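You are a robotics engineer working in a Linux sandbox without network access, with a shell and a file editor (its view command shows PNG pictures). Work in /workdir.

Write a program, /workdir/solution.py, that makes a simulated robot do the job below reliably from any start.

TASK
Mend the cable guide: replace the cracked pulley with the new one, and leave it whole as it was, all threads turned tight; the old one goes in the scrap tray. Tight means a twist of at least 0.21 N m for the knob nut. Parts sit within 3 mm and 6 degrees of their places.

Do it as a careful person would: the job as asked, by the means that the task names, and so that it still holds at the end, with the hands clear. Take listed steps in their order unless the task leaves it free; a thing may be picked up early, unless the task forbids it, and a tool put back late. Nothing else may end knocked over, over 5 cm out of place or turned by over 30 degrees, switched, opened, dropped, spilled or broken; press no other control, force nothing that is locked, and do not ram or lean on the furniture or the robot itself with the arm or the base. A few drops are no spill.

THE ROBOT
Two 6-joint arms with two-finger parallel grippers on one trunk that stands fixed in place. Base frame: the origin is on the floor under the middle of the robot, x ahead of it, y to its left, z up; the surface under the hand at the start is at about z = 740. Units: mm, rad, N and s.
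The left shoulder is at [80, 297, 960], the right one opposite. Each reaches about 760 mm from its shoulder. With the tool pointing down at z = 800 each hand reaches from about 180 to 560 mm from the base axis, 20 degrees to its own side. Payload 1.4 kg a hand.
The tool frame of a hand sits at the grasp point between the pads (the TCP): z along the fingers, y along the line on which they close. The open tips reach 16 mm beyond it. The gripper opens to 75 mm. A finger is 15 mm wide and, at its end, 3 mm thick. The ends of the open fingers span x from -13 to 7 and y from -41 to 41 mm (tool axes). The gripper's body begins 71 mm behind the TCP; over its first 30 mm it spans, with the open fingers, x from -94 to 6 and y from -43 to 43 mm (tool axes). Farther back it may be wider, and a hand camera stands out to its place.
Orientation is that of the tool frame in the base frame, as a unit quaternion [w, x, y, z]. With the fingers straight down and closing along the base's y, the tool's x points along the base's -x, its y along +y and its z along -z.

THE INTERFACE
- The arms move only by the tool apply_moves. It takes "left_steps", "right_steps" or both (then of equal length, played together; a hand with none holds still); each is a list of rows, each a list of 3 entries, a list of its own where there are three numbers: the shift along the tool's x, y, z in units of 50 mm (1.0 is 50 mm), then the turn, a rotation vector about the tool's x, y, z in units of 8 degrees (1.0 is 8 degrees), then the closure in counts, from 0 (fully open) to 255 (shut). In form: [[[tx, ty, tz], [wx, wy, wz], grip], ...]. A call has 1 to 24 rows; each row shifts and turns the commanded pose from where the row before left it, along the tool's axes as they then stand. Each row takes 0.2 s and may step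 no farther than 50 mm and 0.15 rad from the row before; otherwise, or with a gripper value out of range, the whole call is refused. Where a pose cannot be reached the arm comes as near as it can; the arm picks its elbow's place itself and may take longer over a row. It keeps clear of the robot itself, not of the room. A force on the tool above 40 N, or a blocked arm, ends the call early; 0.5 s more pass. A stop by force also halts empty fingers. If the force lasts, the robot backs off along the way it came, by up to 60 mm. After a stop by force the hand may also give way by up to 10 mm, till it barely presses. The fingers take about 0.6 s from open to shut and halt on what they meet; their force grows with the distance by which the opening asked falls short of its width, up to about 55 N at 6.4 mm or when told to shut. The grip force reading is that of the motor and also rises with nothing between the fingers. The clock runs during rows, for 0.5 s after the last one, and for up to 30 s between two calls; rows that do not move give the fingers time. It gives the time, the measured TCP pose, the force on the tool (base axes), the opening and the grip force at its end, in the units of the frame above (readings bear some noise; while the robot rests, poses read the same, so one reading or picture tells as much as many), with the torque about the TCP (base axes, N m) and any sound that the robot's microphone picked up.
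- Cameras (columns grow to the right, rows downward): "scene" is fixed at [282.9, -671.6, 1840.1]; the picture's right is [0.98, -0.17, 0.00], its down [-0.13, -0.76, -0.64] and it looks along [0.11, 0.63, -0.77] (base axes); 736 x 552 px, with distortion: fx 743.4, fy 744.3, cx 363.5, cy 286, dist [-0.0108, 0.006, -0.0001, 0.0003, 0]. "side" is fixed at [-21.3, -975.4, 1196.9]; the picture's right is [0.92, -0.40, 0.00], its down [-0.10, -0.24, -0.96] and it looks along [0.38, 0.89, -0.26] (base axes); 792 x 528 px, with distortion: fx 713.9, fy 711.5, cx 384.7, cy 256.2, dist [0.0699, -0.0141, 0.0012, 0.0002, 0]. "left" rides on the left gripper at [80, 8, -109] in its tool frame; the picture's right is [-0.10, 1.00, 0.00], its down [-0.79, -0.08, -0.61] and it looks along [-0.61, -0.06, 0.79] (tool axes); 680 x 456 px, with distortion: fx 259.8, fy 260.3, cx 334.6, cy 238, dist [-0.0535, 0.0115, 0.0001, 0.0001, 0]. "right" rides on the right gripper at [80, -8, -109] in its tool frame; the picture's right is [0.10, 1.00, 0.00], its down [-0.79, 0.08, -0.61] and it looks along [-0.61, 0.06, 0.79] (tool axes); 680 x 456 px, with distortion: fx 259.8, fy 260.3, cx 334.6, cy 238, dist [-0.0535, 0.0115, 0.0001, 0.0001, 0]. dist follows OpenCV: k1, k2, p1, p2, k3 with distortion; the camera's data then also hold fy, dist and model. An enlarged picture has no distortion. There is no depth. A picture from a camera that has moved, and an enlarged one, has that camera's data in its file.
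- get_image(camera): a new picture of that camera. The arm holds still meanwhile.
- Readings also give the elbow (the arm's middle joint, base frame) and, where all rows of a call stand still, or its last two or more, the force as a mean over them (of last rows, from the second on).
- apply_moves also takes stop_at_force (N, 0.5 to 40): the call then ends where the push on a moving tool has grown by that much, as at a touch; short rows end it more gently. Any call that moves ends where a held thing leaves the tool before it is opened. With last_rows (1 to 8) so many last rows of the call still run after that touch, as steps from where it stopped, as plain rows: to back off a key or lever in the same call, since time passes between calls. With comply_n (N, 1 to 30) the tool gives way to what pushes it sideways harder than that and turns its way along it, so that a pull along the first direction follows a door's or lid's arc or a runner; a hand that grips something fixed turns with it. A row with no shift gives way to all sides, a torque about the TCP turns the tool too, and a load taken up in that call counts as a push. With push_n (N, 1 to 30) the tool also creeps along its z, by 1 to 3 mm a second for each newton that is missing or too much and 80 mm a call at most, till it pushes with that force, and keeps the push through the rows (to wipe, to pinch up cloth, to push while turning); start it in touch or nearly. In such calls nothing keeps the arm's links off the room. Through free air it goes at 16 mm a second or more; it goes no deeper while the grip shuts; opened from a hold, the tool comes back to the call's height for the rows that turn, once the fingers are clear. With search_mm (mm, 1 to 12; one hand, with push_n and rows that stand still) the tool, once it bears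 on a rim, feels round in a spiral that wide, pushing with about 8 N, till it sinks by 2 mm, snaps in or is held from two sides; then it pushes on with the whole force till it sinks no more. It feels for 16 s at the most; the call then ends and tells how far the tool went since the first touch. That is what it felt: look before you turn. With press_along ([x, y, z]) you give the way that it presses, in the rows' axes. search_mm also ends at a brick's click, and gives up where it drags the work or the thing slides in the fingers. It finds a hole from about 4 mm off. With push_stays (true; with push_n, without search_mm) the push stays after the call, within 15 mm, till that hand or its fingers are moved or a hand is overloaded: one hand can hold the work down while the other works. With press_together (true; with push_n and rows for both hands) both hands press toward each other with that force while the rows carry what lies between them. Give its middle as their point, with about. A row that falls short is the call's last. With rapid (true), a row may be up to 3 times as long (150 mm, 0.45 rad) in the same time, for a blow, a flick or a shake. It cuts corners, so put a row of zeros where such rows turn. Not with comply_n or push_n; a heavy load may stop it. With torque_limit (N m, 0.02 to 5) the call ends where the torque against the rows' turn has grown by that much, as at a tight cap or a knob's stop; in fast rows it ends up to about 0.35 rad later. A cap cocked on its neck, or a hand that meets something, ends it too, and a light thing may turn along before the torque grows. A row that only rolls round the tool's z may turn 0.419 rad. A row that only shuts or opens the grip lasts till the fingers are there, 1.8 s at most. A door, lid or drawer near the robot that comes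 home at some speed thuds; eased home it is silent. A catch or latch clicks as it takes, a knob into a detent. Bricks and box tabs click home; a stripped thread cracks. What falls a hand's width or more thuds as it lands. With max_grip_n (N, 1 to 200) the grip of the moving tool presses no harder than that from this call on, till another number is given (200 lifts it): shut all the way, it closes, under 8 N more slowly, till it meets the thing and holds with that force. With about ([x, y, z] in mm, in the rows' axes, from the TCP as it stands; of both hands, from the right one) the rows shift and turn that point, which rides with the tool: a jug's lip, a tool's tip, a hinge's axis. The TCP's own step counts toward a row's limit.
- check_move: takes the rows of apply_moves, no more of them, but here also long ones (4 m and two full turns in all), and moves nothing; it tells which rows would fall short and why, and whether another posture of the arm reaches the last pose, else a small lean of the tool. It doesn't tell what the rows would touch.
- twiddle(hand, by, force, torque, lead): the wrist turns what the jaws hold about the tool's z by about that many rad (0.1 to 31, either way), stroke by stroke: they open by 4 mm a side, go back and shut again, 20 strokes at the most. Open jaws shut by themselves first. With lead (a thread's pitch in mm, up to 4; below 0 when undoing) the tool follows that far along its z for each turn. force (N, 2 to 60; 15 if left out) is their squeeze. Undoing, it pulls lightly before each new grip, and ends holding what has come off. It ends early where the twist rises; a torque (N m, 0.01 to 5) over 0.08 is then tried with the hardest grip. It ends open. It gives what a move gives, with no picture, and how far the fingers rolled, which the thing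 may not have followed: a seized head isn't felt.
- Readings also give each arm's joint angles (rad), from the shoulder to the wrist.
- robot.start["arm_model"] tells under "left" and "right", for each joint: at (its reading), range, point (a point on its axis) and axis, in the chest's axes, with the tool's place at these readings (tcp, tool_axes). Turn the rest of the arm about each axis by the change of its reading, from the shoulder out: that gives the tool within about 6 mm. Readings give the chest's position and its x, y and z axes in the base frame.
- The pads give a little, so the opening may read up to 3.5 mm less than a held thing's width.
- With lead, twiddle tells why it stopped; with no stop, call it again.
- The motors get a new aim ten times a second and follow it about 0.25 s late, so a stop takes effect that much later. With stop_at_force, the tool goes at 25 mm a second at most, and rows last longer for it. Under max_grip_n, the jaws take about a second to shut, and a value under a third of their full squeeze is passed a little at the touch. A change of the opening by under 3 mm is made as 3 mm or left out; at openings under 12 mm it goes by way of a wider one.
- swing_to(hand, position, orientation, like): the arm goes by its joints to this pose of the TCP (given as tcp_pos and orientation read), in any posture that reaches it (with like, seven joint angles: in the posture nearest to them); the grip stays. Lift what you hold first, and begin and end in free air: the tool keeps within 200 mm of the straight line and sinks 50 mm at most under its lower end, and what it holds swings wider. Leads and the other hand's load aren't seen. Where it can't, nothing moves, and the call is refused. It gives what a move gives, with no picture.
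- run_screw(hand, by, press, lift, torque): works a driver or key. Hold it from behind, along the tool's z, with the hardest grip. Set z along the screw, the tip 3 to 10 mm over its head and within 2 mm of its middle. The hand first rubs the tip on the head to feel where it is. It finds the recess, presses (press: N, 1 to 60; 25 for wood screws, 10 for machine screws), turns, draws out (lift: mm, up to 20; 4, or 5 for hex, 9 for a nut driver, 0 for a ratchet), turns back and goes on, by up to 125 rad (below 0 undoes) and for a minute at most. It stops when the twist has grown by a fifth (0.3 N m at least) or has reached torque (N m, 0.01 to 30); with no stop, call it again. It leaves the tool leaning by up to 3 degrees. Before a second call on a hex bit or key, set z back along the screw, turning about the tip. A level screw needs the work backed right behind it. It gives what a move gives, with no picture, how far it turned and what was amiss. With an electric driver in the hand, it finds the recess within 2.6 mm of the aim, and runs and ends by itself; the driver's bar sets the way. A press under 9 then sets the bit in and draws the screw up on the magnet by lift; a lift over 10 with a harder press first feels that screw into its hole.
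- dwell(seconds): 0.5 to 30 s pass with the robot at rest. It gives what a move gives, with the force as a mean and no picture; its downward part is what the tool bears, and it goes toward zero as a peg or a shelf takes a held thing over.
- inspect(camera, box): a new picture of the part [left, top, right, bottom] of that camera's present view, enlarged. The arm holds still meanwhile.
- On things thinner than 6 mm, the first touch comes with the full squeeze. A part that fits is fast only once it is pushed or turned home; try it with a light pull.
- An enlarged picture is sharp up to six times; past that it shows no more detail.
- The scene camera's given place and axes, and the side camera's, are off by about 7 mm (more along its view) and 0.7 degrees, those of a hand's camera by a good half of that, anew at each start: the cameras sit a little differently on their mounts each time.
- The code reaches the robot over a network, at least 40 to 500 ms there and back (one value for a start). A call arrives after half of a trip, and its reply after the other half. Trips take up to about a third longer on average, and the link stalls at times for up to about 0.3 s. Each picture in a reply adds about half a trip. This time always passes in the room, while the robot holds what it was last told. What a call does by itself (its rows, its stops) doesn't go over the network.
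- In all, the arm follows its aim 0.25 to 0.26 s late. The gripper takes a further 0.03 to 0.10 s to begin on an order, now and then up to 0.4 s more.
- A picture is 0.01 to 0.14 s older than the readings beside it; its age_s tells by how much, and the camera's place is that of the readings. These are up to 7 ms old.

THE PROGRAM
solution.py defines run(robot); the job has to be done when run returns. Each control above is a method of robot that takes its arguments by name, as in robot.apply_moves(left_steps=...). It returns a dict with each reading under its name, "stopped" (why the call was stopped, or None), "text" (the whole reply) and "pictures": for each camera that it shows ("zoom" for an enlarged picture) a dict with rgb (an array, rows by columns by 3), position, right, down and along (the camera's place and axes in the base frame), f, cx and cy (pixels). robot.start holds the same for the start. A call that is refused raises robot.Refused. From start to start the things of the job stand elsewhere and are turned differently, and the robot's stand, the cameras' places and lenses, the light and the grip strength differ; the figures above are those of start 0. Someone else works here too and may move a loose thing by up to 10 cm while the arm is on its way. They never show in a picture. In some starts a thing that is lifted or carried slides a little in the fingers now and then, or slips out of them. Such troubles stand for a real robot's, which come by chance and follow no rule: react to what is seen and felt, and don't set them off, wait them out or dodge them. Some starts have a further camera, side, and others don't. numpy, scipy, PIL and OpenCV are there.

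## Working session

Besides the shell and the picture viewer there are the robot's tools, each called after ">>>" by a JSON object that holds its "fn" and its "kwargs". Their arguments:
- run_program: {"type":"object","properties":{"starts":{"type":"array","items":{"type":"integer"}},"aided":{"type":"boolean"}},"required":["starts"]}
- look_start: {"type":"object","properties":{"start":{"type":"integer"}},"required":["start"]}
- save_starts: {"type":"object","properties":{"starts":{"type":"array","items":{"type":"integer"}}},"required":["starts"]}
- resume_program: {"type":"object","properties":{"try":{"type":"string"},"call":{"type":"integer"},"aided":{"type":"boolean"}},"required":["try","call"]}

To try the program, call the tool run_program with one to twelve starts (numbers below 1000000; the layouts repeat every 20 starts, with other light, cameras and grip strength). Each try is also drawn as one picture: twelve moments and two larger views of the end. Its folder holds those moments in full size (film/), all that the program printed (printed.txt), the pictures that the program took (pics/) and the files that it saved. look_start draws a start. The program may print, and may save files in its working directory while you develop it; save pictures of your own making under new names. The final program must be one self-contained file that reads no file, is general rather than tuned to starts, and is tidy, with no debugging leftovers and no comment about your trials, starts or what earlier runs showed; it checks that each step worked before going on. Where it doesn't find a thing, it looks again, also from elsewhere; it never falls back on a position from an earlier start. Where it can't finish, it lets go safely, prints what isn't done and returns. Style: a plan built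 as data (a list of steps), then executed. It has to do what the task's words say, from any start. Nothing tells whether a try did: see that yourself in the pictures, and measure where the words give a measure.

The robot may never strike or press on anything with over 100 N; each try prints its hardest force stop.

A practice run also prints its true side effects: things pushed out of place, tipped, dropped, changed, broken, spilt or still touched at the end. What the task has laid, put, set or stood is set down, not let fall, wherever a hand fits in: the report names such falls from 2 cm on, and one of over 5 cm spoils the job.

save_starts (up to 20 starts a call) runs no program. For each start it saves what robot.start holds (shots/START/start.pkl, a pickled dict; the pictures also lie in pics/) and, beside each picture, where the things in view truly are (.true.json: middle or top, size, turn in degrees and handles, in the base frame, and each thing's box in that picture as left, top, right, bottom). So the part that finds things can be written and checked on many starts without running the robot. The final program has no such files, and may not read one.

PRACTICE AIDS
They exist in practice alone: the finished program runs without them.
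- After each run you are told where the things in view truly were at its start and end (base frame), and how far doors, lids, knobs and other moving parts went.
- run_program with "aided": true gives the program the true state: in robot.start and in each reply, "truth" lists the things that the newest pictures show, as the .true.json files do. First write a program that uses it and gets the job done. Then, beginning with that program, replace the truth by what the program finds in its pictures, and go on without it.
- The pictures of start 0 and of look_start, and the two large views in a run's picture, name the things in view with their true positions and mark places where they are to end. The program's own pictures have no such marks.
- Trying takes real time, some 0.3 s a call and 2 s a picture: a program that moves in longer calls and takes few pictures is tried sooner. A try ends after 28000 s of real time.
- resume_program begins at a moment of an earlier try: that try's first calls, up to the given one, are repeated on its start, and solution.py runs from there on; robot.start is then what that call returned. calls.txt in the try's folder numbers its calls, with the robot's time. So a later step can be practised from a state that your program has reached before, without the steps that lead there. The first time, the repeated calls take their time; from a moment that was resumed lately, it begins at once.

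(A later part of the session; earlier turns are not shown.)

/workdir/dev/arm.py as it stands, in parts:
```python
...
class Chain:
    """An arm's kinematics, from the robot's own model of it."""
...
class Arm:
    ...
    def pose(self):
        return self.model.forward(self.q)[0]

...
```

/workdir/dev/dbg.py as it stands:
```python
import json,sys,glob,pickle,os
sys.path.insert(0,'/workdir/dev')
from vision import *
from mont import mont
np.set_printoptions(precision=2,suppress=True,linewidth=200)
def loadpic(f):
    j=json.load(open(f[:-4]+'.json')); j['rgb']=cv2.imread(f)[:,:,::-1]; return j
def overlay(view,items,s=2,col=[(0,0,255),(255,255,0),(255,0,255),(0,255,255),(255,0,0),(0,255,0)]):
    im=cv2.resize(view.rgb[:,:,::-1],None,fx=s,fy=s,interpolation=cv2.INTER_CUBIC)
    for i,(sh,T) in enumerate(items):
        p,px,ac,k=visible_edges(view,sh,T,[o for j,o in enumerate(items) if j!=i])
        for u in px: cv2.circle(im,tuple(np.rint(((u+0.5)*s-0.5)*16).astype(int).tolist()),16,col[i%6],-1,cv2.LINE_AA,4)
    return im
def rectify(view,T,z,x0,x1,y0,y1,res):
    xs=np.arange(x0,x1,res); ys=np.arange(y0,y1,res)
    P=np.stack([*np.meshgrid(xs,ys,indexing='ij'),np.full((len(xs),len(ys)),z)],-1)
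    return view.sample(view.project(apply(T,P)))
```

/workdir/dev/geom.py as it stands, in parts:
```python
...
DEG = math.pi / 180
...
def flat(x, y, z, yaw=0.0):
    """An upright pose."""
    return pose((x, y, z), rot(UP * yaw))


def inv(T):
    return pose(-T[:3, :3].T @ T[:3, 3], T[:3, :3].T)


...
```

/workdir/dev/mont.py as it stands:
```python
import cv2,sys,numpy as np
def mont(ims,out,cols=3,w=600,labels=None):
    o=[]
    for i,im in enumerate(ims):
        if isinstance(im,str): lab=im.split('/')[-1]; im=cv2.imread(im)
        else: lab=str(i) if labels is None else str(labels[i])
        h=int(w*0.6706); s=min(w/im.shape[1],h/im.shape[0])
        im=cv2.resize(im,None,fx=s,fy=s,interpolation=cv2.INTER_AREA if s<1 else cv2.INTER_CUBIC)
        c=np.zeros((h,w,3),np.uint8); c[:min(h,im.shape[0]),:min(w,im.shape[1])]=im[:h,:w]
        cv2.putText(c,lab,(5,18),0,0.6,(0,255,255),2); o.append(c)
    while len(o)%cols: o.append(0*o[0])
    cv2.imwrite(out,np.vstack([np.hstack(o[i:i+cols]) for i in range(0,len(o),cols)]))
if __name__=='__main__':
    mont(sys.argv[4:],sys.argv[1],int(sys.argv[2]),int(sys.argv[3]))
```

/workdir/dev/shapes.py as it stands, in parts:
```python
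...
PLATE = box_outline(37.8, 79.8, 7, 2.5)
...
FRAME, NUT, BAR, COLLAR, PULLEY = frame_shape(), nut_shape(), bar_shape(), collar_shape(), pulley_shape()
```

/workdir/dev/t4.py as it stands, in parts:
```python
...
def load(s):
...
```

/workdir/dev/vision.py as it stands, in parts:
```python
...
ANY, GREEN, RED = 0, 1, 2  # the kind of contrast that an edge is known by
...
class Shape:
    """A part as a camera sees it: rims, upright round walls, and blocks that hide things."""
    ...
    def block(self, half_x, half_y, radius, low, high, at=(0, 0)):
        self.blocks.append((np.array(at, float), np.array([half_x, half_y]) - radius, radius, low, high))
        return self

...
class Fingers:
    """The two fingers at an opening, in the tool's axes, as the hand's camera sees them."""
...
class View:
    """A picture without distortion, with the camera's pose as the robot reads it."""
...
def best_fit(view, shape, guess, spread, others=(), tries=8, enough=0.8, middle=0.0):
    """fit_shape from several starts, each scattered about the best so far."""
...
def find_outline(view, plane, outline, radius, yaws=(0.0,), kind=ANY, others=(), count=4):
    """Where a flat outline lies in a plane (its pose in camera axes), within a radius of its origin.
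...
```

```bash
cd /workdir; grep -v '^back' runs/010_start4/printed.txt | cut -c1-175 | head -36; ls runs/010_start4/pics | grep png | tr '\n' ' '
```

```text
mount [  77.49    7.52 -106.59] (0.8733875270519507, 117)
  look 0.82 373 [4.36 2.49 0.17] [ 3.   -0.42 -3.37]
  look 0.76 229 [-0.85  0.92 -0.8 ] [ 0.38 -0.22  0.14]
  look 0.75 284 [-0.88 -0.95 -0.7 ] [ 0.05 -0.11 -0.06]
  look 0.71 293 [-0.65 -3.53  0.92] [-0.19 -0.12 -0.51]
  look 0.73 253 [0.5  1.53 0.86] [ 0.1  -0.04  0.02]
shut t 28 None miss [ 0.1 -0.2 -0.7] [-0.   0.2 -0.1] 27.9 [-3.   2.4  0.4] [-0.09 -0.2  -0.1 ] knob  [382.0, 121.0, 807.0] -90.0 0 guide [382.0, 65.0, 785.0] -90.0 0
turn t 31 None miss [ 1.4  1.8 -0.8] [-0.4 -0.2 -2.1] 27.9 [-6.1  4.4  0.3] [-0.14 -0.24  0.13] knob  [382.0, 121.0, 808.0] 113.0 0 guide [382.0, 65.0, 785.0] -90.0 0
  look 0.77 219 [ 1.48  0.13 -0.15] [0.13 0.08 0.19]
shut t 42 None miss [-0.4  0.5  0.4] [-0.3  0.2 -0.7] 28.2 [-4.1  2.7  0.4] [ 0.04  0.05 -0.05] knob  [382.0, 121.0, 808.0] 113.0 0 guide [382.0, 65.0, 785.0] -90.0 0
turn t 45 None miss [0.4 1.1 0.5] [-0.4  0.2 -2. ] 28.2 [-7.4  4.6 -0.9] [-0.16 -0.05  0.16] knob  [382.0, 121.0, 809.0] -45.0 0 guide [382.0, 65.0, 785.0] -90.0 0
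shut t 54 None miss [-0.2  0.3 -1.2] [-0.2 -0.  -0.6] 28.2 [-1.4  0.7 -0.1] [ 0.02 -0.03 -0.08] knob  [382.0, 121.0, 809.0] -46.0 0 guide [382.0, 65.0, 785.0] -90.0 0
turn t 58 None miss [ 0.   1.6 -0.7] [-0.3  0.5 -2.2] 28.2 [-7.7  4.9  1.9] [-0.11 -0.04  0.16] knob  [382.0, 121.0, 809.0] 155.0 0 guide [382.0, 65.0, 785.0] -90.0 0
shut t 67 None miss [ 0.3 -0.1  0.5] [-0.1 -0.3 -0.7] 27.9 [ 2.3 -1.1  1.1] [-0.05  0.04 -0.04] knob  [382.0, 121.0, 809.0] 155.0 0 guide [382.0, 65.0, 785.0] -90.0 0
turn t 70 None miss [0.4 1.1 0.5] [-0.2  0.1 -2.6] 27.9 [-5.3  4.9  0. ] [-0.08  0.21  0.16] knob  [382.0, 121.0, 810.0] -3.0 0 guide [382.0, 65.0, 785.0] -90.0 0
  look 0.76 228 [-0.02  0.64 -0.62] [0.16 0.13 0.03]
shut t 80 None miss [ 0.7  0.1 -0.6] [-0.5  0.1 -0.7] 28.2 [-0.6  0.7  0.3] [-0.04 -0.07 -0.08] knob  [382.0, 121.0, 810.0] -2.0 0 guide [382.0, 65.0, 785.0] -90.0 0
turn t 84 None miss [ 0.2  0.6 -0. ] [-0.5  0.2 -2.3] 28.2 [-6.2  4.5  1.3] [-0.1  -0.03  0.14] knob  [382.0, 121.0, 811.0] -160.0 0 guide [382.0, 65.0, 785.0] -90.0 0
shut t 91 None miss [ 0.  -0.6 -0.8] [-0.1 -0.2  0.1] 28.5 [ 1.9 -0.8  0.4] [ 0.02  0.08 -0.08] knob  [381.0, 121.0, 811.0] -162.0 0 guide [382.0, 65.0, 785.0] -90.0 0
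turn t 95 None miss [ 1.   0.6 -0.4] [-0.3  0.2 -2.5] 28.2 [-7.7  4.8  0.4] [-0.14 -0.08  0.14] knob  [381.0, 121.0, 811.0] 41.0 0 guide [382.0, 65.0, 785.0] -90.0 0
shut t 105 None miss [-0.5  0.   0.8] [ 0.2  0.2 -0.7] 27.9 [-1.   0.2  0.1] [-0.03 -0.11 -0.03] knob  [382.0, 121.0, 811.0] 41.0 0 guide [382.0, 65.0, 785.0] -90.0 0
turn t 108 None miss [0.3 1.3 0.6] [-0.5 -0.  -2.4] 27.9 [-7.9  6.1  0.1] [-0.15 -0.04  0.11] knob  [382.0, 121.0, 812.0] -118.0 0 guide [382.0, 65.0, 785.0] -90.0 0
  look 0.78 225 [-0.05  0.29  0.02] [ 0.02 -0.11  0.08]
shut t 118 None miss [ 0.2 -0.  -1. ] [-0.3 -0.3 -0.8] 28.2 [-0.4 -0.3  0.4] [ 0.01 -0.02 -0.06] knob  [382.0, 121.0, 812.0] -118.0 0 guide [382.0, 65.0, 785.0] -90.0 0
turn t 122 None miss [ 0.1  0.7 -0.6] [-0.2  0.6 -2.4] 27.9 [-5.4  5.3  0.9] [-0.02  0.09  0.11] knob  [382.0, 121.0, 813.0] 85.0 0 guide [382.0, 65.0, 785.0] -90.0 0
shut t 130 None miss [-0.  -0.5  1.1] [ 0.   0.  -0.8] 28.2 [ 1.6 -0.6 -0.1] [-0.05 -0.04 -0.04] knob  [382.0, 121.0, 813.0] 85.0 0 guide [382.0, 65.0, 785.0] -90.0 0
turn t 134 None miss [0.5 1.4 1.1] [-0.5  0.3 -2.3] 28.2 [-6.4  5.6  0.7] [-0.11  0.02  0.16] knob  [382.0, 121.0, 814.0] -73.0 0 guide [382.0, 65.0, 785.0] -90.0 0
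shut t 142 None miss [ 0.5 -0.2 -1. ] [-0.3  0.1 -0.8] 28.2 [ 0.5 -0.3  0. ] [ 0.03  0.   -0.08] knob  [382.0, 121.0, 814.0] -75.0 0 guide [382.0, 65.0, 785.0] -90.0 0
turn t 146 None miss [-0.1  0.8 -1. ] [-0.5  0.4 -1.8] 28.2 [-7.3  4.4  1.2] [-0.13 -0.1   0.13] knob  [382.0, 121.0, 814.0] 126.0 0 guide [382.0, 65.0, 785.0] -90.0 0
  look 0.75 225 [-0.26 -0.22 -0.09] [-0.02 -0.09 -0.06]
shut t 156 None miss [-0.4  0.2 -0.9] [ 0.2 -0.3 -0.8] 27.9 [ 1.4 -0.3 -1.1] [ 0.06  0.03 -0.07] knob  [382.0, 121.0, 814.0] 127.0 0 guide [382.0, 65.0, 785.0] -90.0 0
turn t 160 None miss [ 0.7  1.9 -0.8] [ 0.   0.2 -2.5] 27.9 [-5.4  5.3  0.4] [-0.03  0.1   0.06] knob  [382.0, 120.0, 815.0] -31.0 1 guide [382.0, 65.0, 785.0] -90.0 0
shut t 168 None miss [-0.7  0.1 -0.7] [-0.5  0.1 -1. ] 27.9 [1.5 0.3 0.7] [-0.02  0.08 -0.07] knob  [383.0, 121.0, 815.0] -29.0 0 guide [382.0, 65.0, 785.0] -90.0 0
turn t 172 None miss [0.6 1.2 0.2] [ 0.1  0.4 -2.2] 27.9 [-6.4  5.1  0.6] [-0.09  0.04  0.07] knob  [382.0, 120.0, 815.0] 173.0 1 guide [382.0, 65.0, 785.0] -90.0 0
shut t 181 None miss [-0.7  0.2 -0.9] [ 0.3  0.3 -0.7] 28.2 [ 0.3  0.5 -0.1] [ 0.    0.01 -0.04] knob  [382.0, 121.0, 815.0] 175.0 0 guide [382.0, 64.0, 785.0] -90.0 0
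turn t 185 None miss [0.4 1.8 0.1] [ 0.2  0.1 -2.2] 28.2 [-5.4  4.7  0.9] [-0.02  0.12  0.11] knob  [382.0, 120.0, 815.0] 17.0 1 guide [382.0, 64.0, 785.0] -90.0 0
000_left.png 000_right.png 000_scene.png 000_side.png 004_zoom.png 005_zoom.png 008_zoom.png 011_zoom.png 013_zoom.png 017_zoom.png 022_zoom.png 023_zoom.png 046_zoom.png 047_zoom.png 069_zoom.png 070_zoom.png 091_zoom.png 092_zoom.png 112_zoom.png 113_zoom.png 
```

```bash
cd /workdir && cat > dev/t6.py <<'EOF'
from dbg import *
from arm import *
G=flat(382,65,753)
ims=[]
for n in ['008','011','013','017']:
    v=View(loadpic(f'runs/010_start4/pics/{n}_zoom.png'))
    Tg=inv(v.pose)@G
    d=pickle.load(open('shots/4/start.pkl','rb'))
    mount=inv(Chain(d,'left').tool)@View(d['pictures']['left']).pose
    fv=View(loadpic('runs/010_start4/pics/004_zoom.png'))
    if n=='008': F=max((best_fit(fv,Fingers(75),inv(mount)@pose(d),[4,4,4,.007,.007,.007]) for d in np.random.normal(size=(8,3))*2.5),key=lambda r:r[1])[0]
    oth=[(Fingers(75 if n!='017' else 50),F)]
    def fit(T,sp):
        o=oth+[(BAR,T@pose((0,0,38))),(PULLEY,T@pose((0,0,10)))]+[(Shape().block(16,16,16,6,15.5),T@pose((0,y,46))) for y in(-56,56)]
        return best_fit(v,FRAME,T,sp,o,tries=20,middle=20)
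    pl=find_outline(v,Tg@pose((0,0,8)),PLATE,45,np.arange(-8,9,2)*DEG,GREEN,oth)
    r=max([fit(Tg@flat(x,y,0,w),[10,10,10,.06,.06,.06]) for s,x,y,w in pl[:2]],key=lambda r:r[1]); T=r[0]
    print(n,r[1:],v.f)
    ims.append(overlay(v,[(FRAME,T),(BAR,T@pose((0,0,38))),(PULLEY,T@pose((0,0,10))),(NUT,T@flat(0,56,46,-90*DEG)),(NUT,T@flat(0,-56,46,-90*DEG))]+oth,s=1.5))
cv2.imwrite('pics/a.png',np.vstack([np.hstack(ims[:2]),np.hstack(ims[2:])]))
EOF
PYTHONPATH=dev python3 dev/t6.py
```

```text
Traceback (most recent call last):
  File "/workdir/dev/t6.py", line 1, in <module>
    from dbg import *
  File "/workdir/dev/dbg.py", line 3, in <module>
    from vision import *
  File "/workdir/dev/vision.py", line 1, in <module>
    from geom import *  # DEV
    ^^^^^^^^^^^^^^^^^^
  File "/workdir/dev/geom.py", line 3, in <module>
    import cv2
ModuleNotFoundError: No module named 'cv2'
```

View /workdir/pics/a.png

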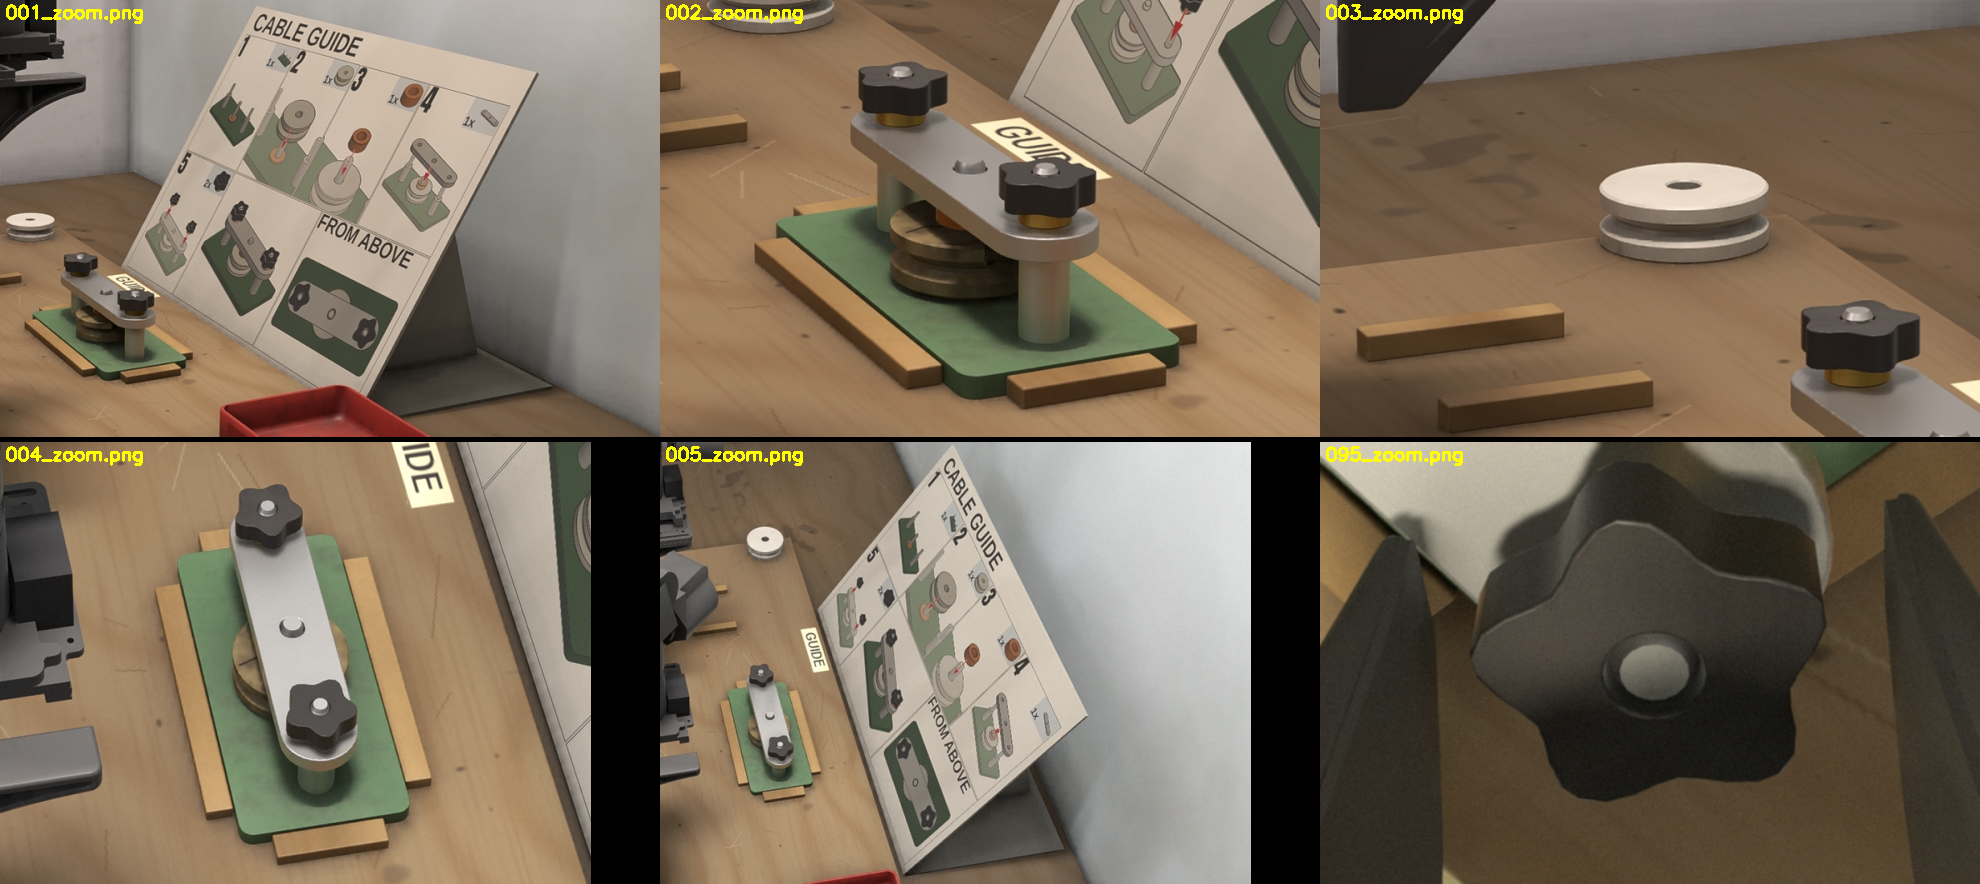

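```bash
cd /workdir && echo $PYTHONPATH; nproc; python3 dev/t6.py
```

```text
2
008 (0.759490892508243, 236) 505.5
011 (0.7214648086130803, 297) 492.5
013 (0.7128912653435462, 295) 483.5
017 (0.7279031215150518, 257) 434.9
```

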